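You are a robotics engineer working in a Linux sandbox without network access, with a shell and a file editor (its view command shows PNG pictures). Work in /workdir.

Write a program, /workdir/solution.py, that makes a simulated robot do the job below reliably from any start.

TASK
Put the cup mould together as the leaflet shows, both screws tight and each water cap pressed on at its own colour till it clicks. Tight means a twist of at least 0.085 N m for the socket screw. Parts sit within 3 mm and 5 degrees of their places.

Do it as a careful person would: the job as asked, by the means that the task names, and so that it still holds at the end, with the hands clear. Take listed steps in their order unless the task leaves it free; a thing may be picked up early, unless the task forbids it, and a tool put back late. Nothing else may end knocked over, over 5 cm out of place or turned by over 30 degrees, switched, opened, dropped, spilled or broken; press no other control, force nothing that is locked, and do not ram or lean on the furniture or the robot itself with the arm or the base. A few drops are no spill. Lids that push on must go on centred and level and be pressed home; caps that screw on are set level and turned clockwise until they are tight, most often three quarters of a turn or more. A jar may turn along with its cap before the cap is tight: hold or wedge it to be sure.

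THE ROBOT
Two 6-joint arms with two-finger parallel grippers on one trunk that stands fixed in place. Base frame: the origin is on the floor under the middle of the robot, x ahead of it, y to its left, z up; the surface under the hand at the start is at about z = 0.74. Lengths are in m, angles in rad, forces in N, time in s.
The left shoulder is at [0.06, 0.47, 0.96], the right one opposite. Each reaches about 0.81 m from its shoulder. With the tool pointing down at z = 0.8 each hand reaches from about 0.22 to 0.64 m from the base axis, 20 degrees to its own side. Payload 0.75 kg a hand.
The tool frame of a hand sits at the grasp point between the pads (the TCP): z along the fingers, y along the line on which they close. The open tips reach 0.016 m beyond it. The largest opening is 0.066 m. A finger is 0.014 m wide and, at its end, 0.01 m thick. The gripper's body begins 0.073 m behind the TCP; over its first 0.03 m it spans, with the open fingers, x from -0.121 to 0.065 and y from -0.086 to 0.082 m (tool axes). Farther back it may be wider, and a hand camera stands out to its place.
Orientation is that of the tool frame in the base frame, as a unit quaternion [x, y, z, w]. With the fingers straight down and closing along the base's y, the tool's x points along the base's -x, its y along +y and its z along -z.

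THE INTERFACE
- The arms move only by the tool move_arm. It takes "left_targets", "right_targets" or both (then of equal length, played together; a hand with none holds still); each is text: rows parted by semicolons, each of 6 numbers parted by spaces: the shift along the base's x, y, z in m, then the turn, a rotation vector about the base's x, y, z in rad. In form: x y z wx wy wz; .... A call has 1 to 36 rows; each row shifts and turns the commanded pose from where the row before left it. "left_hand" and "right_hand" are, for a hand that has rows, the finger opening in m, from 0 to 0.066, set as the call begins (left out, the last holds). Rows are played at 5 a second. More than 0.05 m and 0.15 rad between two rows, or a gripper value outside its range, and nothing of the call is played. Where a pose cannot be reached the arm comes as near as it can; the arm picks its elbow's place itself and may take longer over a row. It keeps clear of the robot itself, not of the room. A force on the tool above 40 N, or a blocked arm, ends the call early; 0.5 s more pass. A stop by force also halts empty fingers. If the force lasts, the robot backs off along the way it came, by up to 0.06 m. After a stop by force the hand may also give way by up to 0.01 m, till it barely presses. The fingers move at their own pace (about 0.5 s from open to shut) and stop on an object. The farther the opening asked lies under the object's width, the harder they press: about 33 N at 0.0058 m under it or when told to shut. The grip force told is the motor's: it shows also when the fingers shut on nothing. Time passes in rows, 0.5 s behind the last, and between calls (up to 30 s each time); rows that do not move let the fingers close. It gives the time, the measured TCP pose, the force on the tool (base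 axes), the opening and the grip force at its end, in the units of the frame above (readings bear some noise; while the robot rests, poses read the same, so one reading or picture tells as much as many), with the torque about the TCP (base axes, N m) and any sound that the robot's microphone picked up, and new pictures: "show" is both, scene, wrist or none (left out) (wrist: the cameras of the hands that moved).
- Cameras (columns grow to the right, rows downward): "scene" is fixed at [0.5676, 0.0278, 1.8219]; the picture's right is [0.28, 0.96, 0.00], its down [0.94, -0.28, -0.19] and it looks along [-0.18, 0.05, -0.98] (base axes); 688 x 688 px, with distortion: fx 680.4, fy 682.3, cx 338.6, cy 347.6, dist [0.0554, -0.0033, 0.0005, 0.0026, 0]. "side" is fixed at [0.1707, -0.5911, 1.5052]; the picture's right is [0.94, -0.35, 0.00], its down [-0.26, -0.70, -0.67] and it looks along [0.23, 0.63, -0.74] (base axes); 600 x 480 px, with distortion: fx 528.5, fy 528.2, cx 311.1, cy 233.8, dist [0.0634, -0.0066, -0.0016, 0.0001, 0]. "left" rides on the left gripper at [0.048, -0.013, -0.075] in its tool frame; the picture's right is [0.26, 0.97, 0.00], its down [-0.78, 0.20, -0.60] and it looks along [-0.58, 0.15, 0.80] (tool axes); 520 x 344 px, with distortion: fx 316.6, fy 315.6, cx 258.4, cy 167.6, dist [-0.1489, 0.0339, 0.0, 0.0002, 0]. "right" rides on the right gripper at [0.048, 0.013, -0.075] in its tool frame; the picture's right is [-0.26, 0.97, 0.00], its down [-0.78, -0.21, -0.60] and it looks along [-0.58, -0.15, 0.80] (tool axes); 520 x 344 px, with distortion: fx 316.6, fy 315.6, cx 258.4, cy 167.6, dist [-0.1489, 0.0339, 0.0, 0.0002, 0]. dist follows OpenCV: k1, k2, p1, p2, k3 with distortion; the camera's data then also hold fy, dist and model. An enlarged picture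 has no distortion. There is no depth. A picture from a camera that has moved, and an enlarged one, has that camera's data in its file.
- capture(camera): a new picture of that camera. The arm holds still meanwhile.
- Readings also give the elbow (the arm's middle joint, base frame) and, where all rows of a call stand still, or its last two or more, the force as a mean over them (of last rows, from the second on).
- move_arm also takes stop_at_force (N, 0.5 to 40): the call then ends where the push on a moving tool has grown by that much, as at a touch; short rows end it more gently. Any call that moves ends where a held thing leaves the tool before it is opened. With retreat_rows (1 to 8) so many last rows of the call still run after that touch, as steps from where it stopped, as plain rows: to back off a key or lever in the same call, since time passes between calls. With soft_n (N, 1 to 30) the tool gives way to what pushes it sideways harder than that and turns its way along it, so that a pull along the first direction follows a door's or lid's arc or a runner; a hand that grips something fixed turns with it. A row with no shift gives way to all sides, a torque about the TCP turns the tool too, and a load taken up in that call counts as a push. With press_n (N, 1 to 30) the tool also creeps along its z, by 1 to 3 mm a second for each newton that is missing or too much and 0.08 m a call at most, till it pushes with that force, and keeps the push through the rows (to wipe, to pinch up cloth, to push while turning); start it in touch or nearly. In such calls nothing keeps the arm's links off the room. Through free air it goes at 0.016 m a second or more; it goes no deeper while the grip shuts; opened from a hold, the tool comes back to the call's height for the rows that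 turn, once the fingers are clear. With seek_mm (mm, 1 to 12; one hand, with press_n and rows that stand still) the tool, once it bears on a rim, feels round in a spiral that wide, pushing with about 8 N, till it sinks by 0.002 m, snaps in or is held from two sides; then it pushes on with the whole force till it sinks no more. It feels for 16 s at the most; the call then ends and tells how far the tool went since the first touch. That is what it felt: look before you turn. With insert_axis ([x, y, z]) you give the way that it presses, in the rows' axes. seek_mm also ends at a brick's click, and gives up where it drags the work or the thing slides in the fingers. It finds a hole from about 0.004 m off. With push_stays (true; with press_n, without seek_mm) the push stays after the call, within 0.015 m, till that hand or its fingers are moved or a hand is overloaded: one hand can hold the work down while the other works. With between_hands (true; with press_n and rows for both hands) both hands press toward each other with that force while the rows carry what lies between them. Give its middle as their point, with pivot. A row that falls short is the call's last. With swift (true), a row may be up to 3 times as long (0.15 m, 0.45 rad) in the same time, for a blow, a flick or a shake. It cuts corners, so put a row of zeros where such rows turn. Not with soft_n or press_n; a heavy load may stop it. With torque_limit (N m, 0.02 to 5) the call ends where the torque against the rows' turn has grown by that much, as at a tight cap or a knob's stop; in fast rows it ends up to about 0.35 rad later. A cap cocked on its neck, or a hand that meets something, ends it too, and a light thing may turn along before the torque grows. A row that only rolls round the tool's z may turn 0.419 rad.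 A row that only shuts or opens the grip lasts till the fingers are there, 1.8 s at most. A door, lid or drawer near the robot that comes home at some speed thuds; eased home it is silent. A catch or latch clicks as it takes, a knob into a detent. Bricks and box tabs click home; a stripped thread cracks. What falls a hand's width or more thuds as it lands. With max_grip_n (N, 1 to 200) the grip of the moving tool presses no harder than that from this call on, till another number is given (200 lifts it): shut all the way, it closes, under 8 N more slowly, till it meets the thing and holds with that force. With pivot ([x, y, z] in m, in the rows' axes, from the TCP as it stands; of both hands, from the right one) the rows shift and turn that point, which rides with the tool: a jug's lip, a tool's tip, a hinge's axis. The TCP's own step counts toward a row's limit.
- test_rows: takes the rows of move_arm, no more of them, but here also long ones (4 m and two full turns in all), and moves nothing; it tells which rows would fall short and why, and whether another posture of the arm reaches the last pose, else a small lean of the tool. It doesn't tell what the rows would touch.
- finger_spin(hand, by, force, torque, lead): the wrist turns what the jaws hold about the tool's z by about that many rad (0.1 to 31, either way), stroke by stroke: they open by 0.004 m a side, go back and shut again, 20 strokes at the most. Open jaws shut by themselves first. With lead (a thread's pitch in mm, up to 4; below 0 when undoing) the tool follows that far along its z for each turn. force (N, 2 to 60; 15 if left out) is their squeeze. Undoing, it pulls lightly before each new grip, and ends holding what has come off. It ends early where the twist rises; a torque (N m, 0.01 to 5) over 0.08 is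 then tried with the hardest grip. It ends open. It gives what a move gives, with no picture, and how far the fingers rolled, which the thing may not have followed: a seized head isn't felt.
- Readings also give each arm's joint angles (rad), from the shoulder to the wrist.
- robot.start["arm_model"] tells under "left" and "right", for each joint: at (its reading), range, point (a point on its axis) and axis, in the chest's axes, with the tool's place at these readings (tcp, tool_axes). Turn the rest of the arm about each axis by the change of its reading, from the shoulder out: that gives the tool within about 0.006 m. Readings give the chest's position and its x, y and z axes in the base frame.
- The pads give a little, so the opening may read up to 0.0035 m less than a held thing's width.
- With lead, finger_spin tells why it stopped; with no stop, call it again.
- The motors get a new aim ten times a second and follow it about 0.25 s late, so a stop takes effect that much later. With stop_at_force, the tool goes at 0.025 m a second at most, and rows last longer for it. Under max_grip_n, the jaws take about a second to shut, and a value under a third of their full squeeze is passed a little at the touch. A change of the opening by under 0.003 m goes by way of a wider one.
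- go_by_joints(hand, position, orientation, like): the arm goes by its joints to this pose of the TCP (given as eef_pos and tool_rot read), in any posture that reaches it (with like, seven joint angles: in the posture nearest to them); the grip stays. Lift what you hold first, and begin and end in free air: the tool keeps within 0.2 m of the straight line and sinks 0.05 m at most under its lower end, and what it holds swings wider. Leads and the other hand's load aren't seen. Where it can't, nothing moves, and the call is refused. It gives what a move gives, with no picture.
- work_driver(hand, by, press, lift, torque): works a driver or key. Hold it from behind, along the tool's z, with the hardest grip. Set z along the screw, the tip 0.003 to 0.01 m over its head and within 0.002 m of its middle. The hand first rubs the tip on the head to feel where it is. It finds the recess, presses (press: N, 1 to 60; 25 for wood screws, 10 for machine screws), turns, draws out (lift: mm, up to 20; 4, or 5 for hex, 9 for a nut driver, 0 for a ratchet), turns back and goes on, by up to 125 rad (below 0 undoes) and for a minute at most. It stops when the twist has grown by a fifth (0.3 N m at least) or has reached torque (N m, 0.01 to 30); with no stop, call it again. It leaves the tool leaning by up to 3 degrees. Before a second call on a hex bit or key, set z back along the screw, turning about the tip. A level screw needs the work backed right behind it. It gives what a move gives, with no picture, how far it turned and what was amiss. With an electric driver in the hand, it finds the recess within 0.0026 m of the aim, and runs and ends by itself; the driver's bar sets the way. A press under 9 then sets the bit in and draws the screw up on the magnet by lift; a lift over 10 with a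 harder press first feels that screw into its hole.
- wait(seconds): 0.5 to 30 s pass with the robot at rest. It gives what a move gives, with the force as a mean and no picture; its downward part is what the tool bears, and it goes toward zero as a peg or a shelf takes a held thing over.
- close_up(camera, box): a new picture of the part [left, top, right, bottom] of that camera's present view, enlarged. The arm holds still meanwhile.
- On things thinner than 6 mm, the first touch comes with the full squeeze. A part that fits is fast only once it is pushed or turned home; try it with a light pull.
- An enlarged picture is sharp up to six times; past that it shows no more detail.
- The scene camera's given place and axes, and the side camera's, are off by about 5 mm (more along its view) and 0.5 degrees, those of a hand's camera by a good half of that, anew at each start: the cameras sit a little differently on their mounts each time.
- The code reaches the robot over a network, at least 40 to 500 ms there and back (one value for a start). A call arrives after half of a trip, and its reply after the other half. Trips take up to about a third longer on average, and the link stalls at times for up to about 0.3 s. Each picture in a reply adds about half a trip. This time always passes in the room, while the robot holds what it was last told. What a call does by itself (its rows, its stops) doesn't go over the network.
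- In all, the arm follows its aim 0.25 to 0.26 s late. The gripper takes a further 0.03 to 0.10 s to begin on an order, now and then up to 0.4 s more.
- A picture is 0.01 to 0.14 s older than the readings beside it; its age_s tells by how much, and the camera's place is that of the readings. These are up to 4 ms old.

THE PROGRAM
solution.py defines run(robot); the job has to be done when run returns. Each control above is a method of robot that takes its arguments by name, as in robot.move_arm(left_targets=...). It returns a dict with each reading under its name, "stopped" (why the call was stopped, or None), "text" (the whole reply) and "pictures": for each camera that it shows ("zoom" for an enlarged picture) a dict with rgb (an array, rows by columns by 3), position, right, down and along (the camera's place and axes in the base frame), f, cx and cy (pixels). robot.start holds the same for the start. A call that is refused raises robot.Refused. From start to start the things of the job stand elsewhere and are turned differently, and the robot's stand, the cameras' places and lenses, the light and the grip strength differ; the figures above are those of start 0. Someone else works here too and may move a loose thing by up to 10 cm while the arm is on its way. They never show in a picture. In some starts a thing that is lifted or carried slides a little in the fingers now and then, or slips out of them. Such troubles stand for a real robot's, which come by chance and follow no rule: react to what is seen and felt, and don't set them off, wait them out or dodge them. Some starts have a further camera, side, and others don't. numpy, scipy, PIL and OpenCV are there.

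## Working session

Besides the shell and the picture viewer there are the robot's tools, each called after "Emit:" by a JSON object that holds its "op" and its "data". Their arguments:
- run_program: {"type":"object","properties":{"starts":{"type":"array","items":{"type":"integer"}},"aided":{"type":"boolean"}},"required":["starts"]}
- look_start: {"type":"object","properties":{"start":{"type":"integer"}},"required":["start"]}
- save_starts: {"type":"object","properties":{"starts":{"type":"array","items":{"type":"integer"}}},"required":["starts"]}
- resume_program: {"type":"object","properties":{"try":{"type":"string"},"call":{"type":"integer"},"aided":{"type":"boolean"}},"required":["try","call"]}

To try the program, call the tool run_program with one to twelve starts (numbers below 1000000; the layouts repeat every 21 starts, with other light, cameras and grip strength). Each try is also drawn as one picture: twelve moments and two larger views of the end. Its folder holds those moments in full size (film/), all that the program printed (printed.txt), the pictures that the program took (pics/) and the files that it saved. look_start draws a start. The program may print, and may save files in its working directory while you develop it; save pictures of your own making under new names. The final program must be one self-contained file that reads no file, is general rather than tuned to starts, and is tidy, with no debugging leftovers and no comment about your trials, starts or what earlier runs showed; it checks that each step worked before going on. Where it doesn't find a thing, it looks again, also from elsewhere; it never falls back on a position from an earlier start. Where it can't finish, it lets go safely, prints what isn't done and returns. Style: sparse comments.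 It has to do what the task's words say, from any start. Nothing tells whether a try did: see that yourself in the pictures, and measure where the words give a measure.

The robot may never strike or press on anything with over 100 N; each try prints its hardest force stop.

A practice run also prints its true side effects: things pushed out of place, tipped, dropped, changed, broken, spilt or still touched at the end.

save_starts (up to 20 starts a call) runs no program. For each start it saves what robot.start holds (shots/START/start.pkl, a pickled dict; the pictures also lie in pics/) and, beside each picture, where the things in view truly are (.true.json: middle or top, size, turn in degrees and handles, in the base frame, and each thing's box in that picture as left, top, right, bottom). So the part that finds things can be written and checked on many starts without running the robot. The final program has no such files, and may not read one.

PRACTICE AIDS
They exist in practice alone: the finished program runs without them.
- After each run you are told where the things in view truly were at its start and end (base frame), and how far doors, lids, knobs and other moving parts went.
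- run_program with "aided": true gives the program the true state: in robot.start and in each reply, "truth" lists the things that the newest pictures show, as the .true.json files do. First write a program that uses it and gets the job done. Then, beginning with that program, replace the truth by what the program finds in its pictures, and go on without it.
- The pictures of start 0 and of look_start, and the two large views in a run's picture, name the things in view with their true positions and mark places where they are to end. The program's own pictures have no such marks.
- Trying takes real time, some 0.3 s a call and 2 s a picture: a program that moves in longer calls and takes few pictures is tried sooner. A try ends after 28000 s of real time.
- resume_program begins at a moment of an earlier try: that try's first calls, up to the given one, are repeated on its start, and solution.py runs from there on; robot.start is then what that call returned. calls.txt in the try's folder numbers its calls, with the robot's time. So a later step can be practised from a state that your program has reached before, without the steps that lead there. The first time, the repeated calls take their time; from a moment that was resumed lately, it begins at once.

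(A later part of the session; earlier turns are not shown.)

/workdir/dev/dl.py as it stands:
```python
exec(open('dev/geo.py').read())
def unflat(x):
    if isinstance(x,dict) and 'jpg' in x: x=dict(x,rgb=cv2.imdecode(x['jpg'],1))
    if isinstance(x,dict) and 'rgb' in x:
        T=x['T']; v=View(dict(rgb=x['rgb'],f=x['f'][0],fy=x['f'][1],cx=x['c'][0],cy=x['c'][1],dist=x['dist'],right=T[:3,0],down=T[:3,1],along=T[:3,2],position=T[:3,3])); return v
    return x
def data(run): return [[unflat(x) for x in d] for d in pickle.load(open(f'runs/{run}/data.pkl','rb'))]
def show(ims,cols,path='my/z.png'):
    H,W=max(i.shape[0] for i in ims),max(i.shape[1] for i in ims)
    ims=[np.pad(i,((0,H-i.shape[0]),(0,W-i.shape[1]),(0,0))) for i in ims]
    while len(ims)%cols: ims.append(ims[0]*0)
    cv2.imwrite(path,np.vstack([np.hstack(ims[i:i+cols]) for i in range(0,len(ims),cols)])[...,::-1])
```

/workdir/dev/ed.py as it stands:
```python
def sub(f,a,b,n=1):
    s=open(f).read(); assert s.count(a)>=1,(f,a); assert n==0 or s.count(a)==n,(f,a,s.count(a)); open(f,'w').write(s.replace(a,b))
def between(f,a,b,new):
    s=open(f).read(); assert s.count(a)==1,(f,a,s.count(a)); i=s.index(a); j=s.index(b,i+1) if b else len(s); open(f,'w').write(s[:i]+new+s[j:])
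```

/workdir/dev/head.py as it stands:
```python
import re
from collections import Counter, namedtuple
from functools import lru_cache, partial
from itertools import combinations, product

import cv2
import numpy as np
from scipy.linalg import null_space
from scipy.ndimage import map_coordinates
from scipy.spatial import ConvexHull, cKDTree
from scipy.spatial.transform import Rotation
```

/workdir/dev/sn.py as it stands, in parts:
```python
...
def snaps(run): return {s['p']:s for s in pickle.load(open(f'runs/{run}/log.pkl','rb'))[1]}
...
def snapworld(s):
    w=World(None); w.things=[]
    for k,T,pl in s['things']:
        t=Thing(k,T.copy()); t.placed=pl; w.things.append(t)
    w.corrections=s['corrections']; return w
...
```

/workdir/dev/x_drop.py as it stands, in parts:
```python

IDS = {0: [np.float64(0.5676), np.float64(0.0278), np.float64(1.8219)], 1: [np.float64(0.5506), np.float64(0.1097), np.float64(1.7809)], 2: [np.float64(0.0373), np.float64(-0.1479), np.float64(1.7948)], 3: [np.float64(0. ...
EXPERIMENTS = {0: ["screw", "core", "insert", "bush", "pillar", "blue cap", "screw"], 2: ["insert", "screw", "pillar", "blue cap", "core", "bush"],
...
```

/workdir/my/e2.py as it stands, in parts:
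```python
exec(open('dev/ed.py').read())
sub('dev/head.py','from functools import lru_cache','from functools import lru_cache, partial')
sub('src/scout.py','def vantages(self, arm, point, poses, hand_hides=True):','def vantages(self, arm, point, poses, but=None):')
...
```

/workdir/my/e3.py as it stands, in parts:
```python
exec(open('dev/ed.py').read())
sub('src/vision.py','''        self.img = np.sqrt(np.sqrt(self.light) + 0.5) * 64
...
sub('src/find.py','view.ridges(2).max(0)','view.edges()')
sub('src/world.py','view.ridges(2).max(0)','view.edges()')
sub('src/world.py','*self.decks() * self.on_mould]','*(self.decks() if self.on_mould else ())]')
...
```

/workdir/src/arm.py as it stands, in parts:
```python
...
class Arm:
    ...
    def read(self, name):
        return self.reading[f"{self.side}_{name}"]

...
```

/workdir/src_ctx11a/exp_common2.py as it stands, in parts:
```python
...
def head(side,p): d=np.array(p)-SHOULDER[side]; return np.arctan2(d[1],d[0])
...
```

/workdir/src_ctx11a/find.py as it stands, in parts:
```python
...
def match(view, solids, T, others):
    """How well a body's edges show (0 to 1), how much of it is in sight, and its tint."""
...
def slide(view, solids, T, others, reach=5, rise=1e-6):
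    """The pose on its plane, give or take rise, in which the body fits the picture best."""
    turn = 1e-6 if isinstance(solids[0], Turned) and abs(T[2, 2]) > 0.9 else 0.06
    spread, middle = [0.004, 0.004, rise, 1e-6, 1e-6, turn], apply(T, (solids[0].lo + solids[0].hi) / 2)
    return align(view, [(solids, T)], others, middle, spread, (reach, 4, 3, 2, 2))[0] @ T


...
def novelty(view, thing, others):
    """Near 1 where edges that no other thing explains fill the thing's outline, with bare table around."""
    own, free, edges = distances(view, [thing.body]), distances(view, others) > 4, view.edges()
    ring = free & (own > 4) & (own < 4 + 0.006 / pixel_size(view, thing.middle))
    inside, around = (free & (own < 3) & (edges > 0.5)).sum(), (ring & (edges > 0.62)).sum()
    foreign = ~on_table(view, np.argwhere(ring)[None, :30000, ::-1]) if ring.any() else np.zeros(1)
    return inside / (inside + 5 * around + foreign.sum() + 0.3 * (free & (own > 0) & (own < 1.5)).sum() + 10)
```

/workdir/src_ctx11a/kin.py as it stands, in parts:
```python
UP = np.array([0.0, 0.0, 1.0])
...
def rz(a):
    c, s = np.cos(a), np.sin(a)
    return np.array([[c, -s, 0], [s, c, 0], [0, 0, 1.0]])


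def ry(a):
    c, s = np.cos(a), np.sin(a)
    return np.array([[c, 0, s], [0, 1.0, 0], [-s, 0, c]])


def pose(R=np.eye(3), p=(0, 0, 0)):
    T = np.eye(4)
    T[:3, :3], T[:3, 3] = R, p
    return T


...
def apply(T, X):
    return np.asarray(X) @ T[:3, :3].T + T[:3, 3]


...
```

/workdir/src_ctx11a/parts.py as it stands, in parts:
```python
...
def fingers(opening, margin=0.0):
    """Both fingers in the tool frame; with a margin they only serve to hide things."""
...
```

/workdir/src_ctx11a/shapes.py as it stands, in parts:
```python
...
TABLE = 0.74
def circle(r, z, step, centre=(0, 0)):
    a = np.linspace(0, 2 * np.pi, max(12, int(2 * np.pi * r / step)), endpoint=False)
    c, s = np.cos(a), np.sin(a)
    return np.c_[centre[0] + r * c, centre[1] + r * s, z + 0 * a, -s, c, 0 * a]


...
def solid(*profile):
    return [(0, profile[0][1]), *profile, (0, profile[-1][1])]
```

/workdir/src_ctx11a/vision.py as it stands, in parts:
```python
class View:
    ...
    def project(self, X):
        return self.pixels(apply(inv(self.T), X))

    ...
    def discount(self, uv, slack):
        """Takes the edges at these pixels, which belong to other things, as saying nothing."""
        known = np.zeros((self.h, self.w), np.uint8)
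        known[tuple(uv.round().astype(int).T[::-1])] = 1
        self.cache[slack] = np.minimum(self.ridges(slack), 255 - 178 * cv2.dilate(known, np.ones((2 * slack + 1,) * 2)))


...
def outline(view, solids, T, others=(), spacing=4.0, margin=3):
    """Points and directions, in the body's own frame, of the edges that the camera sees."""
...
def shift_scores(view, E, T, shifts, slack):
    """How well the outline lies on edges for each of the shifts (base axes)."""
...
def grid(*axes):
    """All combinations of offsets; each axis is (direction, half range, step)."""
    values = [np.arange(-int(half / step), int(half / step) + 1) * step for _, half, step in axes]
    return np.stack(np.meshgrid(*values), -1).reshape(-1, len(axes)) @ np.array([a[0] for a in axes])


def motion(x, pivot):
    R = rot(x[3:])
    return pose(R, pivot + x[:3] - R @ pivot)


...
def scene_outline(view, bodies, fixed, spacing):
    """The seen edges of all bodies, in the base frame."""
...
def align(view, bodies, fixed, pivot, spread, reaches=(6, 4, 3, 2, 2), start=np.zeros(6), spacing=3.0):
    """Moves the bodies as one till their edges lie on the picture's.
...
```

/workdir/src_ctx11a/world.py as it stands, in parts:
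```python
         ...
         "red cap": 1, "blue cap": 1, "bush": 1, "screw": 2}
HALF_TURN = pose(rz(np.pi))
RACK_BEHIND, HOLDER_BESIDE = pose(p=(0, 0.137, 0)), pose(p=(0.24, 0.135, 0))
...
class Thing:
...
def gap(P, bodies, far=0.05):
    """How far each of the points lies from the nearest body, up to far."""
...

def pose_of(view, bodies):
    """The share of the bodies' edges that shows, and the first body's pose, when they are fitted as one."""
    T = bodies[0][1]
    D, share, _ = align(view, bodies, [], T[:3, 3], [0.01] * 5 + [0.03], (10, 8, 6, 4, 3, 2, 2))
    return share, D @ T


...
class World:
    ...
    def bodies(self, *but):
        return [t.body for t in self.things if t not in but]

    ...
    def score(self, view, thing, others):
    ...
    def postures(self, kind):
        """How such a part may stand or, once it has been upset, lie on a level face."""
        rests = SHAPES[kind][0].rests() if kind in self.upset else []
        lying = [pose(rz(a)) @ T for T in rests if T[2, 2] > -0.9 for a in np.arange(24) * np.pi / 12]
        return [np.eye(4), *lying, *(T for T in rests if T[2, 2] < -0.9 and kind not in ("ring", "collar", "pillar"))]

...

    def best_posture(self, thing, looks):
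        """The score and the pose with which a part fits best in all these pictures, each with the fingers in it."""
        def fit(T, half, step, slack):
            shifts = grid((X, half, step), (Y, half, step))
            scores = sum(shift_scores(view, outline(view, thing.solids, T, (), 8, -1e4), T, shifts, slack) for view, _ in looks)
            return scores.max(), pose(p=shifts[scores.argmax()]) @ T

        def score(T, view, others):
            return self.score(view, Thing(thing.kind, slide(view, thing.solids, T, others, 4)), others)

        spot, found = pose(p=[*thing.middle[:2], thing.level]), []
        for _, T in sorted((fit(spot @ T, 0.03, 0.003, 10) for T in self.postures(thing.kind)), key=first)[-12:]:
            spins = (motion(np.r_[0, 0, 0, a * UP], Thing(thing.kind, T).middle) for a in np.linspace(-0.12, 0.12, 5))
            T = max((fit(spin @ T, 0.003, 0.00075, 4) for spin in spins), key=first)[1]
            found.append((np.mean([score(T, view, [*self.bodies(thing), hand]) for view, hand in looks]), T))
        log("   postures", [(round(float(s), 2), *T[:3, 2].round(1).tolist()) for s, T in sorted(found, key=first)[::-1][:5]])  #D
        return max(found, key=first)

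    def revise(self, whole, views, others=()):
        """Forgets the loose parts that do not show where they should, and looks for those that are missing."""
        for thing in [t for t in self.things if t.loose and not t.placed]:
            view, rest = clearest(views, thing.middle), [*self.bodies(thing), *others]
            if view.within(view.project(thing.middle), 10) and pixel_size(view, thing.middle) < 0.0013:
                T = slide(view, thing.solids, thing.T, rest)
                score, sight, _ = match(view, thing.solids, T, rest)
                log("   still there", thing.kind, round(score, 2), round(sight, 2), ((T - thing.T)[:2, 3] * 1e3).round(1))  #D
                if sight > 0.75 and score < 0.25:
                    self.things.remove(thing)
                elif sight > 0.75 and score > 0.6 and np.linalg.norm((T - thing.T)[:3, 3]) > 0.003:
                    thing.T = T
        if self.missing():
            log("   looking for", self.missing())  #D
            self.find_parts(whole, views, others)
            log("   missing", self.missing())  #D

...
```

```bash
cd /workdir; for r in 022_start2 022_start3 022_start10 022_start11 022_start0 022_start14; do echo == $r $(ls runs/$r/pics | grep -c png); grep -E "NOTE (dropped|exam|stands|no way|gave)|TROUBLE|TRUE" runs/$r/log.txt | sed -E 's/ [0-9]+s [0-9]+r [0-9]+c//; s/np.float64//g' | cut -c1-190 | awk '/TRUE/{if(seen[$0]++)next}1' | grep -v -E "TRUE.*(\[0\.74, 0\.(794|78|764|767|765|766)\]|0\.744, 0\.814)" | head -42; done
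```

```text
== 022_start2 225
[43 p20] NOTE dropped insert [ 0.2984 -0.3455  0.74  ]
[58 p27] NOTE examined insert 0.62 [ 0.2969 -0.2429  0.759 ] [-0.   -0.74 -0.67]
[58 p27]       TRUE {'name': 'steel cavity insert', 'centre': [0.289, -0.247, 0.759], 'size': [0.038, 0.038, 0.04], 'yaw': -38.0, 'tilt': 133, 'foot_top_z': [0.726, 0.792]}
[83 p33]       TRUE {'name': 'steel cavity insert', 'centre': [0.415, -0.382, 0.759], 'size': [0.038, 0.038, 0.04], 'yaw': 180.0, 'tilt': 90, 'foot_top_z': [0.733, 0.786]}
[94 p36] TROUBLE the right arm was stopped: stopped in row 28 (right hand): the held thing left the tool; the commanded pose is now the measured one
[110 p43] NOTE examined insert 0.28 [ 0.2588 -0.0194  0.76  ] [0. 0. 1.]
[131 p57] NOTE examined insert 0.44 [ 0.2587 -0.0188  0.76  ] [0. 0. 1.]
[131 p57] NOTE stands insert 1
[145 p60] NOTE dropped screw [ 0.4488 -0.235   0.74  ]
[158 p67] NOTE examined screw 0.48 [ 0.4537 -0.2416  0.7443] [-0.66  0.74  0.11]
[158 p67]       TRUE {'name': 'socket screw', 'centre': [0.447, -0.246, 0.744], 'size': [0.01, 0.01, 0.024], 'yaw': -163.0, 'tilt': 82, 'foot_top_z': [0.736, 0.752]}
[160 p68] TROUBLE the screw is not where it was
[160 p68]       TRUE {'name': 'socket screw', 'centre': [0.373, -0.23, 0.744], 'size': [0.01, 0.01, 0.024], 'yaw': -72.0, 'tilt': 82, 'foot_top_z': [0.736, 0.752]}
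[175 p75] NOTE examined screw 0.5 [ 0.3806 -0.2253  0.7443] [-0.98  0.14  0.11]
[175 p75]       TRUE {'name': 'socket screw', 'centre': [0.373, -0.23, 0.744], 'size': [0.01, 0.01, 0.024], 'yaw': -72.0, 'tilt': 82, 'foot_top_z': [0.736, 0.752]}
[179 p75] TROUBLE the right arm was stopped: out of reach
[179 p75]       TRUE {'name': 'socket screw', 'centre': [0.373, -0.23, 0.744], 'size': [0.01, 0.01, 0.024], 'yaw': -72.0, 'tilt': 82, 'foot_top_z': [0.736, 0.752]}
[205 p89] NOTE examined screw 0.44 [ 0.3812 -0.2246  0.7443] [-0.99  0.12  0.11]
[205 p89]       TRUE {'name': 'socket screw', 'centre': [0.373, -0.23, 0.744], 'size': [0.01, 0.01, 0.024], 'yaw': -72.0, 'tilt': 82, 'foot_top_z': [0.736, 0.752]}
[233 p95]       TRUE {'name': 'socket screw', 'centre': [0.31, -0.01, 0.744], 'size': [0.01, 0.01, 0.024], 'yaw': -9.0, 'tilt': 82, 'foot_top_z': [0.735, 0.752]}
[233 p95] NOTE stands screw 2
[255 p98] NOTE dropped pillar [0.5539 0.0346 0.744 ]
[268 p105] NOTE examined pillar 0.15 [0.5772 0.0157 0.746 ] [0. 1. 0.]
[268 p105]       TRUE {'name': 'guide pillar', 'centre': [0.54, 0.045, 0.79], 'size': [0.012, 0.012, 0.07], 'yaw': -103.0, 'tilt': 35, 'foot_top_z': [0.757, 0.824]}
[286 p118] NOTE examined screw 0.58 [ 0.3176 -0.0055  0.7443] [-0.   -0.99  0.11]
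[286 p118]       TRUE {'name': 'socket screw', 'centre': [0.31, -0.01, 0.744], 'size': [0.01, 0.01, 0.024], 'yaw': -9.0, 'tilt': 82, 'foot_top_z': [0.735, 0.752]}
[298 p125] NOTE examined pillar 0.11 [0.5828 0.0815 0.775 ] [0. 0. 1.]
[298 p125]       TRUE {'name': 'guide pillar', 'centre': [0.54, 0.045, 0.79], 'size': [0.012, 0.012, 0.07], 'yaw': -103.0, 'tilt': 35, 'foot_top_z': [0.757, 0.824]}
[340 p145] NOTE examined pillar 0.17 [0.6623 0.0751 0.746 ] [-0. -1.  0.]
[340 p145]       TRUE {'name': 'guide pillar', 'centre': [0.54, 0.045, 0.79], 'size': [0.012, 0.012, 0.07], 'yaw': -103.0, 'tilt': 35, 'foot_top_z': [0.757, 0.824]}
[352 p150] TROUBLE not found
[352 p150]       TRUE {'name': 'guide pillar', 'centre': [0.54, 0.045, 0.79], 'size': [0.012, 0.012, 0.07], 'yaw': -103.0, 'tilt': 35, 'foot_top_z': [0.757, 0.824]}
[369 p153] NOTE dropped blue cap [0.2836 0.0505 0.74  ]
[385 p160] NOTE examined blue cap 0.43 [0.2819 0.0318 0.7509] [-0.06 -1.    0.  ]
[385 p160]       TRUE {'name': 'blue water cap', 'centre': [0.275, 0.028, 0.751], 'size': [0.021, 0.021, 0.027], 'yaw': 177.0, 'tilt': 90, 'foot_top_z': [0.737, 0.764]}
[400 p162] TROUBLE the right arm was stopped: out of reach
[400 p162]       TRUE {'name': 'blue water cap', 'centre': [0.275, 0.028, 0.751], 'size': [0.021, 0.021, 0.027], 'yaw': 177.0, 'tilt': 90, 'foot_top_z': [0.737, 0.764]}
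[414 p169] NOTE examined insert 0.51 [ 0.2486 -0.0491  0.76  ] [0. 0. 1.]
[424 p175] NOTE examined blue cap 0.43 [0.2822 0.0318 0.7509] [-0.06 -1.    0.  ]
[424 p175]       TRUE {'name': 'blue water cap', 'centre': [0.275, 0.028, 0.751], 'size': [0.021, 0.021, 0.027], 'yaw': 177.0, 'tilt': 90, 'foot_top_z': [0.737, 0.764]}
[449 p181] NOTE stands blue cap 1
[461 p184] NOTE dropped core [ 0.5752 -0.4176  0.74  ]
== 022_start3 158
[38 p22] TROUBLE the core is not where it was
[53 p29] NOTE examined core 0.48 [ 0.306  -0.1925  0.767 ] [0. 0. 1.]
[53 p29] NOTE stands core 0
[72 p32] NOTE dropped pillar [0.6006 0.075  0.744 ]
[86 p39] NOTE examined pillar 0.14 [0.6253 0.0339 0.775 ] [0. 0. 1.]
[86 p39]       TRUE {'name': 'guide pillar', 'centre': [0.594, 0.092, 0.792], 'size': [0.012, 0.012, 0.07], 'yaw': -100.0, 'tilt': 24, 'foot_top_z': [0.756, 0.827]}
[107 p55] NOTE examined pillar 0.14 [0.6195 0.0973 0.746 ] [-1.   -0.06  0.  ]
[107 p55]       TRUE {'name': 'guide pillar', 'centre': [0.594, 0.092, 0.792], 'size': [0.012, 0.012, 0.07], 'yaw': -100.0, 'tilt': 24, 'foot_top_z': [0.756, 0.827]}
[119 p62] NOTE examined pillar 0.3 [0.6609 0.1556 0.746 ] [0.2  0.98 0.  ]
[119 p62]       TRUE {'name': 'guide pillar', 'centre': [0.594, 0.092, 0.792], 'size': [0.012, 0.012, 0.07], 'yaw': -100.0, 'tilt': 24, 'foot_top_z': [0.756, 0.827]}
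[146 p77] NOTE examined pillar 0.12 [0.6413 0.1058 0.746 ] [-0.66 -0.75  0.  ]
[146 p77]       TRUE {'name': 'guide pillar', 'centre': [0.594, 0.092, 0.792], 'size': [0.012, 0.012, 0.07], 'yaw': -100.0, 'tilt': 24, 'foot_top_z': [0.756, 0.827]}
[158 p84] NOTE examined pillar 0.17 [0.6109 0.0988 0.775 ] [0. 0. 1.]
[158 p84]       TRUE {'name': 'guide pillar', 'centre': [0.594, 0.092, 0.792], 'size': [0.012, 0.012, 0.07], 'yaw': -100.0, 'tilt': 24, 'foot_top_z': [0.756, 0.827]}
[179 p93] TROUBLE not found
[179 p93]       TRUE {'name': 'guide pillar', 'centre': [0.594, 0.092, 0.792], 'size': [0.012, 0.012, 0.07], 'yaw': -100.0, 'tilt': 24, 'foot_top_z': [0.756, 0.827]}
[191 p96] NOTE dropped bush [ 0.4202 -0.2301  0.74  ]
[207 p103] NOTE examined bush 0.42 [ 0.4237 -0.194   0.7528] [-0. -0. -1.]
[207 p103] NOTE no way bush
[222 p106] NOTE dropped screw [ 0.5522 -0.1147  0.74  ]
[248 p123] NOTE examined screw 0.54 [ 0.5423 -0.131   0.7443] [-0.12 -0.99  0.11]
[248 p123]       TRUE {'name': 'socket screw', 'centre': [0.54, -0.126, 0.744], 'size': [0.01, 0.01, 0.024], 'yaw': -5.0, 'tilt': 82, 'foot_top_z': [0.736, 0.752]}
[265 p125] TROUBLE the fingers missed the screw
[265 p125]       TRUE {'name': 'socket screw', 'centre': [0.541, -0.126, 0.744], 'size': [0.01, 0.01, 0.024], 'yaw': -4.0, 'tilt': 82, 'foot_top_z': [0.736, 0.752]}
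[291 p142] NOTE examined screw 0.46 [ 0.5436 -0.1304  0.7443] [-0.14 -0.98  0.11]
[291 p142]       TRUE {'name': 'socket screw', 'centre': [0.541, -0.126, 0.744], 'size': [0.01, 0.01, 0.024], 'yaw': -4.0, 'tilt': 82, 'foot_top_z': [0.736, 0.752]}
[314 p148]       TRUE {'name': 'socket screw', 'centre': [0.453, -0.28, 0.744], 'size': [0.01, 0.01, 0.024], 'yaw': 138.0, 'tilt': 82, 'foot_top_z': [0.736, 0.752]}
[328 p152] TROUBLE the right arm was stopped: out of reach
[328 p152]       TRUE {'name': 'socket screw', 'centre': [0.295, 0.045, 0.772], 'size': [0.01, 0.01, 0.024], 'yaw': 97.0, 'tilt': 0, 'foot_top_z': [0.76, 0.784]}
[332 p153] TROUBLE the right arm was stopped: out of reach
[332 p153]       TRUE {'name': 'socket screw', 'centre': [0.294, 0.048, 0.773], 'size': [0.01, 0.01, 0.024], 'yaw': 96.0, 'tilt': 1, 'foot_top_z': [0.761, 0.785]}
[334 p153] TROUBLE the right arm was stopped: out of reach
[334 p153]       TRUE {'name': 'socket screw', 'centre': [0.292, 0.047, 0.789], 'size': [0.01, 0.01, 0.024], 'yaw': 96.0, 'tilt': 1, 'foot_top_z': [0.777, 0.802]}
== 022_start10 214
[57 p24] NOTE dropped pillar [ 0.5852 -0.0734  0.744 ]
[92 p44] NOTE examined pillar 0.01 [ 0.1611 -0.4163  0.746 ] [ 0.6 -0.8  0. ]
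[92 p44]       TRUE {'name': 'guide pillar', 'centre': [0.595, -0.078, 0.791], 'size': [0.012, 0.012, 0.07], 'yaw': -102.0, 'tilt': 28, 'foot_top_z': [0.757, 0.825]}
[118 p57] NOTE examined pillar 0.12 [ 0.6088 -0.1062  0.746 ] [0. 1. 0.]
[118 p57]       TRUE {'name': 'guide pillar', 'centre': [0.595, -0.078, 0.791], 'size': [0.012, 0.012, 0.07], 'yaw': -102.0, 'tilt': 28, 'foot_top_z': [0.757, 0.825]}
[129 p64] NOTE examined pillar 0.11 [ 0.6053 -0.033   0.775 ] [0. 0. 1.]
[129 p64]       TRUE {'name': 'guide pillar', 'centre': [0.595, -0.078, 0.791], 'size': [0.012, 0.012, 0.07], 'yaw': -102.0, 'tilt': 28, 'foot_top_z': [0.757, 0.825]}
[147 p73] TROUBLE not found
[147 p73]       TRUE {'name': 'guide pillar', 'centre': [0.595, -0.078, 0.791], 'size': [0.012, 0.012, 0.07], 'yaw': -102.0, 'tilt': 28, 'foot_top_z': [0.757, 0.825]}
[160 p76] NOTE dropped bush [ 0.4796 -0.4341  0.74  ]
[178 p83] NOTE examined bush 0.54 [ 0.4796 -0.4694  0.7528] [-0. -0. -1.]
[178 p83] NOTE no way bush
[190 p86] NOTE dropped screw [ 0.5329 -0.2314  0.74  ]
[203 p93] NOTE examined screw 0.38 [ 0.5524 -0.2992  0.7443] [-0.78  0.61  0.11]
[203 p93]       TRUE {'name': 'socket screw', 'centre': [0.565, -0.29, 0.744], 'size': [0.01, 0.01, 0.024], 'yaw': -98.0, 'tilt': 82, 'foot_top_z': [0.736, 0.752]}
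[227 p99] NOTE stands screw 0
[240 p102] NOTE dropped core [ 0.2918 -0.5348  0.74  ]
[268 p119] NOTE examined core 0.33 [ 0.2948 -0.5081  0.755 ] [0.06 1.   0.  ]
[268 p119]       TRUE {'name': 'copper core', 'centre': [0.308, -0.5, 0.755], 'size': [0.03, 0.03, 0.054], 'yaw': 179.0, 'tilt': 90, 'foot_top_z': [0.74, 0.771]}
[297 p130] NOTE examined core 0.22 [ 0.2954 -0.5084  0.755 ] [0. 1. 0.]
[297 p130]       TRUE {'name': 'copper core', 'centre': [0.308, -0.5, 0.755], 'size': [0.03, 0.03, 0.054], 'yaw': 179.0, 'tilt': 90, 'foot_top_z': [0.74, 0.771]}
[312 p139] NOTE examined core 0.28 [ 0.2954 -0.51    0.755 ] [-0. -1.  0.]
[312 p139]       TRUE {'name': 'copper core', 'centre': [0.308, -0.5, 0.755], 'size': [0.03, 0.03, 0.054], 'yaw': 179.0, 'tilt': 90, 'foot_top_z': [0.74, 0.771]}
[339 p151] TROUBLE not found
[339 p151]       TRUE {'name': 'copper core', 'centre': [0.308, -0.5, 0.755], 'size': [0.03, 0.03, 0.054], 'yaw': 179.0, 'tilt': 90, 'foot_top_z': [0.74, 0.771]}
[351 p154] NOTE dropped red cap [ 0.3738 -0.1639  0.74  ]
[367 p161] NOTE examined red cap 0.45 [ 0.3677 -0.2616  0.7509] [0.06 1.   0.  ]
[386 p163] TROUBLE the right arm was stopped: stopped in row 2 (right hand): the force on the tool passed its limit at 40 N (the readings are from after the stop); the commanded pose is now 
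[453 p194] TROUBLE not found
[465 p197] NOTE dropped insert [ 0.4431 -0.3536  0.74  ]
[480 p204] NOTE examined insert 0.49 [ 0.4424 -0.3076  0.759 ] [0.14 0.99 0.  ]
[480 p204]       TRUE {'name': 'steel cavity insert', 'centre': [0.454, -0.298, 0.759], 'size': [0.038, 0.038, 0.04], 'yaw': 0.0, 'tilt': 90, 'foot_top_z': [0.736, 0.782]}
[506 p210] NOTE stands insert 0
== 022_start11 413
[306 p85] TROUBLE the left arm was stopped: stopped in row 17 (left hand): the held thing left the tool; the commanded pose is now the measured one
[378 p121] TROUBLE the stripper is not in sight
[448 p157] TROUBLE the stripper is not in sight
[517 p193] TROUBLE the stripper is not in sight
[586 p229] TROUBLE the stripper is not in sight
[656 p265] TROUBLE the stripper is not in sight
[726 p301] TROUBLE the stripper is not in sight
[796 p337] TROUBLE the stripper is not in sight
[866 p373] TROUBLE the stripper is not in sight
[936 p409] TROUBLE the stripper is not in sight
[936 p409] NOTE gave up: the stripper is not in sight
== 022_start0 120
[52 p21] NOTE dropped screw [0.5575 0.019  0.74  ]
[65 p28] NOTE examined screw 0.39 [0.5775 0.0111 0.7443] [0.5  0.86 0.11]
[65 p28]       TRUE {'name': 'socket screw', 'centre': [0.57, 0.005, 0.744], 'size': [0.01, 0.01, 0.024], 'yaw': 166.0, 'tilt': 82, 'foot_top_z': [0.735, 0.752]}
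[65 p28] NOTE no way screw
[78 p31] NOTE dropped core [ 0.5134 -0.2851  0.74  ]
[100 p45] NOTE examined core 0.56 [ 0.5073 -0.2225  0.755 ] [-0.14  0.99  0.  ]
[100 p45]       TRUE {'name': 'copper core', 'centre': [0.499, -0.229, 0.755], 'size': [0.03, 0.03, 0.054], 'yaw': -176.0, 'tilt': 90, 'foot_top_z': [0.739, 0.771]}
[155 p53] TROUBLE the right arm was stopped: out of reach
[171 p61] NOTE examined core 0.57 [0.3059 0.1113 0.767 ] [0. 0. 1.]
[171 p61] NOTE stands core 1
[182 p64] NOTE dropped insert [ 0.4015 -0.1839  0.74  ]
[198 p71] NOTE examined insert 0.47 [ 0.3978 -0.0976  0.76  ] [-0.  0. -1.]
[198 p71] NOTE no way insert
[209 p74] NOTE dropped bush [0.4435 0.2148 0.74  ]
[223 p81] NOTE examined bush 0.66 [0.4475 0.2585 0.7528] [-0.  0. -1.]
[223 p81] NOTE no way bush
[241 p84] NOTE dropped pillar [0.6046 0.1361 0.744 ]
[254 p91] NOTE examined pillar 0.64 [0.6072 0.1375 0.779 ] [0. 0. 1.]
[254 p91] NOTE stands pillar 0
[256 p92] TROUBLE the blue cap is not where it was
[272 p99] NOTE examined blue cap 0.63 [0.3635 0.1915 0.7535] [0. 0. 1.]
[272 p99] NOTE stands blue cap 0
[294 p102] NOTE dropped screw [0.586  0.0552 0.74  ]
[316 p116] NOTE examined screw 0.44 [0.5463 0.059  0.7443] [0.06 0.99 0.11]
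[316 p116]       TRUE {'name': 'socket screw', 'centre': [0.537, 0.052, 0.744], 'size': [0.01, 0.01, 0.024], 'yaw': -174.0, 'tilt': 82, 'foot_top_z': [0.735, 0.752]}
[316 p116]       TRUE {'name': 'socket screw', 'centre': [0.57, 0.005, 0.744], 'size': [0.01, 0.01, 0.024], 'yaw': 166.0, 'tilt': 82, 'foot_top_z': [0.735, 0.752]}
[316 p116] NOTE no way screw
== 022_start14 124
[50 p23] NOTE dropped bush [ 0.317  -0.0871  0.74  ]
[66 p30] NOTE examined bush 0.52 [ 0.3191 -0.0314  0.7528] [-0. -0. -1.]
[66 p30] NOTE no way bush
[79 p33] NOTE dropped blue cap [0.3336 0.0805 0.74  ]
[95 p40] NOTE examined blue cap 0.44 [0.3027 0.1379 0.7509] [ 0.93 -0.37  0.  ]
[95 p40]       TRUE {'name': 'blue water cap', 'centre': [0.307, 0.14, 0.751], 'size': [0.021, 0.021, 0.027], 'yaw': 61.0, 'tilt': 90, 'foot_top_z': [0.736, 0.765]}
[117 p46]       TRUE {'name': 'blue water cap', 'centre': [0.305, 0.084, 0.751], 'size': [0.021, 0.021, 0.027], 'yaw': -180.0, 'tilt': 90, 'foot_top_z': [0.736, 0.765]}
[139 p52] NOTE stands blue cap 0
[153 p55] NOTE dropped insert [0.3313 0.001  0.74  ]
[169 p62] NOTE examined insert 0.21 [ 0.3475 -0.208   0.759 ] [ 0.99 -0.12  0.  ]
[190 p77] NOTE examined insert 0.59 [0.3245 0.0859 0.76  ] [-0. -0. -1.]
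[190 p77] NOTE no way insert
[205 p80] NOTE dropped screw [ 0.5772 -0.1769  0.74  ]
[218 p87] NOTE examined screw 0.65 [ 0.5769 -0.176   0.752 ] [0. 0. 1.]
[218 p87] NOTE stands screw 0
[233 p90] NOTE dropped pillar [0.5923 0.0784 0.744 ]
[256 p106] NOTE examined pillar 0.36 [0.7109 0.2356 0.746 ] [-0.93  0.37  0.  ]
[256 p106]       TRUE {'name': 'guide pillar', 'centre': [0.713, 0.237, 0.746], 'size': [0.012, 0.012, 0.07], 'yaw': 68.0, 'tilt': 90, 'foot_top_z': [0.738, 0.754]}
[256 p106] NOTE no way pillar
[272 p109] NOTE dropped core [ 0.3006 -0.1483  0.74  ]
[283 p114] TROUBLE the left arm was stopped: out of reach
[283 p114]       TRUE {'name': 'copper core', 'centre': [0.277, -0.213, 0.755], 'size': [0.03, 0.03, 0.054], 'yaw': 173.0, 'tilt': 90, 'foot_top_z': [0.734, 0.776]}
[311 p120] NOTE stands core 1
```

```bash
cd /workdir; export OMP_NUM_THREADS=1 OPENBLAS_NUM_THREADS=1; cat > /tmp/e4.py <<'EOF'
exec(open('dev/ed.py').read())
f='src/world.py'
between(f,'    def best_posture(self','    def revise(self','''    def best_posture(self, thing, looks):
        """The score and the pose with which a part fits best in all these pictures, each with the fingers in it."""
        kind, solids, others = thing.kind, thing.solids, self.bodies(thing)
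        for view, hand in looks:
            view.discount(view.project(scene_outline(view, [*others, hand], [], 2)[:, :3]), 10)

        def fit(T, half, step, slack, rise):
            shifts = grid((X, half, step), (Y, half, step), (UP, half * rise, step))
            scores = sum(shift_scores(view, outline(view, solids, T, (), 10, -1e4), T, shifts, slack) for view, _ in looks)
            return scores.max(), pose(p=shifts[scores.argmax()]) @ T

        def refine(T, leaning):
            middle = Thing(kind, T).middle
            axes = T[:3, :2].T if leaning else [UP]
            spins = (motion(np.r_[0, 0, 0, spin], middle) for spin in grid(*[(axis, 0.121, 0.06) for axis in axes]))
            T = max((fit(spin @ T, 0.0031, 0.001, 4, leaning) for spin in spins), key=first)[1]
            for view, hand in looks * leaning:
                T = align(view, [(solids, T)], [*others, hand], middle, [0.001] * 3 + [0.03] * 3, (4, 3, 2))[0] @ T
            fits = [(view, Thing(kind, slide(view, solids, T, [*others, hand], 4)), [*others, hand]) for view, hand in looks]
            return np.mean([self.score(*f) for f in fits]) * (not leaning or leans(solids, T, others)), T

        spot, found = pose(p=[*thing.middle[:2], thing.level]), [(0, thing.T)]
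        for leaning, postures in enumerate((self.postures(kind), aslant(kind))):
            if max(found, key=first)[0] < 0.4:
                rough = [fit(spot @ T, 0.03, 0.003, 10, 0.6 * leaning) for T in postures]
                found += [refine(T, leaning) for _, T in sorted(rough, key=first)[-12:]]
        log("   postures", [(round(float(s), 2), *T[:3, 2].round(1).tolist()) for s, T in sorted(found, key=first)[::-1][:5]])  #D
        return max(found, key=first)

''')
sub(f,'''def pose_of(view''','''def aslant(kind):
    """Postures of a round part with its axis in all directions, and its lowest point a little over the origin."""
    for tilt in np.radians(np.arange(14, 85 if kind in SYMMETRIC else 170, 13)):
        for yaw in np.linspace(0, 2 * np.pi, round(27 * np.sin(tilt)), endpoint=False):
            thing = Thing(kind, pose(rz(yaw) @ ry(tilt)))
            yield pose(p=[*-thing.middle[:2], 0.014 - thing.level]) @ thing.T


def leans(solids, T, bodies):
    """Whether a body in this pose touches another thing, without reaching far into any."""
    P = apply(T, solids[0].skin)
    gaps = gap(P, bodies)
    return -0.012 < gaps.min() < 0.002 and np.mean(gaps < -0.002) < 0.15 and P[:, 2].min() > TABLE - 0.002


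def bedded(solid, T, bodies):
    """The pose in which a plate comes to rest, from flat on the table at T, on what lies there."""
    P = apply(T, grid((X, solid.hi[0] - 0.0029, (solid.hi[0] - 0.003) / 20), (Y, solid.hi[1] - 0.0029, (solid.hi[1] - 0.003) / 6)))
    levels = np.arange(0.002, 0.1, 0.002)
    heights = (levels * (gap(P[:, None] + np.outer(levels - 0.001, UP), bodies, 0.002) < 0)).max(1)
    lift, a, b = linprog((1, 0, 0), -np.c_[np.ones(len(P)), (P - T[:3, 3])[:, :2]], -heights, bounds=(None, None)).x
    return motion(np.array([0, 0, lift, np.arctan(b), -np.arctan(a), 0]), T[:3, 3]) @ T


def pose_of(view''')
sub(f,'''HALF_TURN = pose(rz(np.pi))''','''SYMMETRIC = ("ring", "collar", "pillar")
HALF_TURN = pose(rz(np.pi))''')
sub(f,'kind not in ("ring", "collar", "pillar"))]','kind not in SYMMETRIC)]')
sub('dev/head.py','from scipy.spatial import','from scipy.optimize import linprog\nfrom scipy.spatial import')
EOF
python3 /tmp/e4.py; cat > dev/x1.py <<'EOF'
exec(open('dev/sn.py').read())
def log(*a): print(*a) if 'postures' in a[0] else 0
for run in sys.argv[2:]:
    D=[d for d in data(run) if d[0]=='examine']; S=snaps(run)
    for k in range(0,len(D)-2,3):
        g=D[k:k+3]; kind=g[0][2]
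        if sys.argv[1]!='all' and kind not in sys.argv[1] or len({d[2] for d in g})>1: continue
        w=snapworld(S[g[0][1]-1]); w.upset.add(kind); t=min((t for t in w.things if t.kind==kind),key=lambda t:np.abs(t.T-g[0][3]).max())
        looks=[]
        for d in g: d[7].white=d[6]; looks.append((d[7],(fingers(d[5],1.0),d[4])))
        t0=time.time(); s,T=w.best_posture(t,looks); print(run,g[2][1],kind,'was',t.middle,'->',round(s,2),Thing(kind,T).middle,'tilt',np.degrees(np.arccos(T[2,2])).round(),round(time.time()-t0),flush=True)
EOF
(timeout 550 python3 dev/x1.py pillar 022_start2 022_start10 022_start14 > my/x1a.txt 2>&1 &); timeout 550 python3 dev/x1.py pillar 022_start3; cat my/x1a.txt
```

```text
   postures [(0.15, -0.8, -0.2, 0.5), (0.14, -0.5, -0.8, 0.3), (0.12, -0.6, -0.1, 0.8), (0.1, -0.5, -0.8, 0.3), (0.1, -0.7, -0.6, 0.5)]
022_start3 39 pillar was [0.6583 0.0639 0.746 ] -> 0.15 [0.6844 0.0533 0.7821] tilt 57.0 12
   postures [(0.3, -0.3, 0.2, 0.9), (0.28, -0.2, 0.3, 0.9), (0.25, -0.4, 0.1, 0.9), (0.23, 0.1, 0.5, 0.8), (0.19, 0.2, 0.6, 0.8)]
022_start3 55 pillar was [0.5911 0.1085 0.775 ] -> 0.3 [0.6037 0.092  0.7915] tilt 21.0 10
   postures [(0.13, -0.6, -0.8, 0.0), (0.13, 0.6, 0.8, 0.0), (0.13, -0.0, 0.9, 0.3), (0.12, -0.6, -0.8, 0.0), (0.12, 0.6, 0.8, 0.0)]
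022_start3 62 pillar was [0.6661 0.1226 0.746 ] -> 0.13 [0.6391 0.1145 0.746 ] tilt 90.0 10
   postures [(0.2, 0.3, 0.7, 0.7), (0.2, 0.3, 0.7, 0.7), (0.18, 0.7, 0.7, 0.0), (0.17, 0.6, 0.8, 0.3), (0.12, 0.7, 0.7, 0.2)]
022_start3 77 pillar was [0.6616 0.0879 0.746 ] -> 0.2 [0.6288 0.1061 0.7698] tilt 46.0 10
   postures [(0.32, -0.0, 0.6, 0.8), (0.25, 0.0, 1.0, 0.0), (0.25, -0.0, -1.0, 0.0), (0.22, -0.2, 0.2, 0.9), (0.21, 0.0, -0.7, 0.7)]
022_start3 84 pillar was [0.6439 0.101  0.746 ] -> 0.32 [0.6116 0.0825 0.7825] tilt 39.0 10
   postures [(0.2, 0.0, 1.0, 0.1), (0.17, 0.1, 0.7, 0.7), (0.15, 0.0, 1.0, 0.0), (0.15, 0.1, -0.1, 1.0), (0.15, 0.1, -0.9, 0.3)]
022_start2 105 pillar was [0.6027 0.0246 0.746 ] -> 0.2 [0.5697 0.0518 0.7746] tilt 87.0 11
   postures [(0.07, 0.9, -0.4, 0.0), (0.07, -1.0, -0.1, 0.0), (0.07, 0.0, 0.0, 1.0), (0.07, -0.6, -0.8, 0.0), (0.07, -0.9, 0.3, 0.0)]
022_start2 125 pillar was [0.6158 0.0838 0.746 ] -> 0.07 [0.5859 0.0518 0.746 ] tilt 90.0 11
   postures [(0.22, -0.7, -0.5, 0.5), (0.21, -0.8, -0.0, 0.6), (0.2, -0.8, -0.2, 0.6), (0.19, -0.8, -0.4, 0.5), (0.17, -0.0, -1.0, 0.0)]
022_start2 145 pillar was [0.6308 0.0684 0.746 ] -> 0.22 [0.6624 0.0446 0.7889] tilt 62.0 10
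   postures [(0.01, 0.9, 0.3, 0.0), (0.01, 0.6, -0.8, 0.0), (0.01, -0.6, 0.8, 0.0), (0.01, 0.6, -0.8, 0.0), (0.01, -0.6, 0.8, 0.0)]
022_start10 44 pillar was [ 0.1865 -0.3833  0.746 ] -> 0.01 [ 0.1836 -0.4133  0.746 ] tilt 90.0 10
```

```bash
cd /workdir; export OMP_NUM_THREADS=1 OPENBLAS_NUM_THREADS=1; sed -n 30,45p dev/geo.py; cat > dev/x2.py <<'EOF'
exec(open('dev/sn.py').read())
def log(*a): pass
ims=[]
for a in sys.argv[1:]:
    run,p=a.split(':'); D=[d for d in data(run) if d[0]=='examine']; S=snaps(run); k=[d[1] for d in D].index(int(p)); g=D[k-2:k+1]; kind=g[0][2]
    w=snapworld(S[g[0][1]-1]); w.upset.add(kind); t=min((t for t in w.things if t.kind==kind),key=lambda t:np.abs(t.T-g[0][3]).max())
    looks=[]
    for d in g: d[7].white=d[6]; looks.append((d[7],(fingers(d[5],1.0),d[4])))
    s,T=w.best_posture(t,looks)
    for v,h in looks:
        o=[*w.bodies(t),h]; U=slide(v,t.solids,T,o,4); print(a,round(s,2),np.round(match(v,t.solids,U,o)[:2],2),round(novelty(v,Thing(kind,U),o),2))
        im=v.rgb.copy()
        for u in v.project(apply(T,outline(v,t.solids,T,o,6)[:,:3])): cv2.circle(im,tuple(u.round().astype(int).tolist()),1,(255,0,255),-1)
        ims.append(im)
show(ims,3)
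EOF
timeout 500 python3 dev/x2.py 022_start3:55 022_start3:84 022_start10:139 022_start10:57; cat my/x1a.txt | tail -6
```

```text
    im=cv2.resize(view.rgb,None,fx=scale,fy=scale,interpolation=cv2.INTER_CUBIC)
    for k,(solids,T) in enumerate(items):
        E=outline(view,solids,T,[b for j,b in enumerate(items) if j!=k]+list(others),4/scale); uv=pixels_and_normals(view,E,T)[0]
        for u,v in (uv+.5)*scale-.5: cv2.circle(im,(int(u*16),int(v*16)),12,(0,255,0),-1,cv2.LINE_AA,4)
    if crop is not None:
        (u,v),h=crop; u,v=int(u*scale),int(v*scale); im=np.pad(im,((h,h),(h,h),(0,0)))[v:v+2*h,u:u+2*h]
    return im
NAME={'copper core':'core','brass stripper ring':'ring','guide pillar':'pillar','steel cavity insert':'insert','socket screw':'screw','sprue bush':'bush','wide locating ring':'collar','blue water cap':'blue cap','blue stripper plate':'stripper','thick cavity plate':'cavity','black runner plate':'runner'}
def dimfit(build,p0,obs,prior=1.0,reaches=(10,8,6,5,4,3,3,2,2),verbose=True):
    """obs: list of [view,T,sigma6,others]"""
    names=list(p0); x=np.array([p0[k] for k in names],float); x0=x.copy(); T0=[o[1].copy() for o in obs]
    acc=[np.zeros(6) for o in obs]
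    for reach in reaches:
        rows=[];res=[];ws=[]
        for k,o in enumerate(obs):
            view,T,sig=o[:3]; others=o[3] if len(o)>3 else []
022_start3:55 0.3 [0.35 0.92] 0.02
022_start3:55 0.3 [0.52 0.87] 0.9
022_start3:55 0.3 [0.44 0.82] 0.89
022_start3:84 0.32 [0.61 0.76] 0.37
022_start3:84 0.32 [0.58 0.73] 0.19
022_start3:84 0.32 [0.17 0.76] 0.22
022_start10:139 0.34 [0.69 1.  ] 0.55
022_start10:139 0.34 [0.58 1.  ] 0.77
022_start10:139 0.34 [0.18 1.  ] 0.18
022_start10:57 0.21 [0.37 0.76] 0.86
022_start10:57 0.21 [0.31 1.  ] 0.18
022_start10:57 0.21 [0.18 0.86] 0.58
   postures [(0.21, -0.2, -0.4, 0.9), (0.17, -0.2, -0.3, 0.9), (0.13, 0.6, -0.8, 0.1), (0.12, 0.0, 1.0, 0.0), (0.12, -0.0, -1.0, 0.0)]
022_start10 57 pillar was [ 0.6358 -0.1137  0.746 ] -> 0.21 [ 0.6046 -0.0978  0.7733] tilt 24.0 11
   postures [(0.18, -0.3, -0.3, 0.9), (0.08, 0.0, 1.0, 0.0), (0.07, -0.0, -1.0, 0.0), (0.06, -0.1, -1.0, 0.0), (0.05, -0.5, 0.8, 0.3)]
022_start10 64 pillar was [ 0.636  -0.0615  0.746 ] -> 0.18 [ 0.6024 -0.0933  0.7726] tilt 24.0 10
   postures [(0.36, -0.9, 0.4, 0.0), (0.35, 0.9, -0.4, 0.0), (0.35, 0.9, -0.4, 0.0), (0.35, -0.9, 0.4, 0.0), (0.29, -0.9, 0.4, 0.1)]
022_start14 106 pillar was [0.7072 0.2326 0.746 ] -> 0.36 [0.7101 0.2356 0.746 ] tilt 90.0 11
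```

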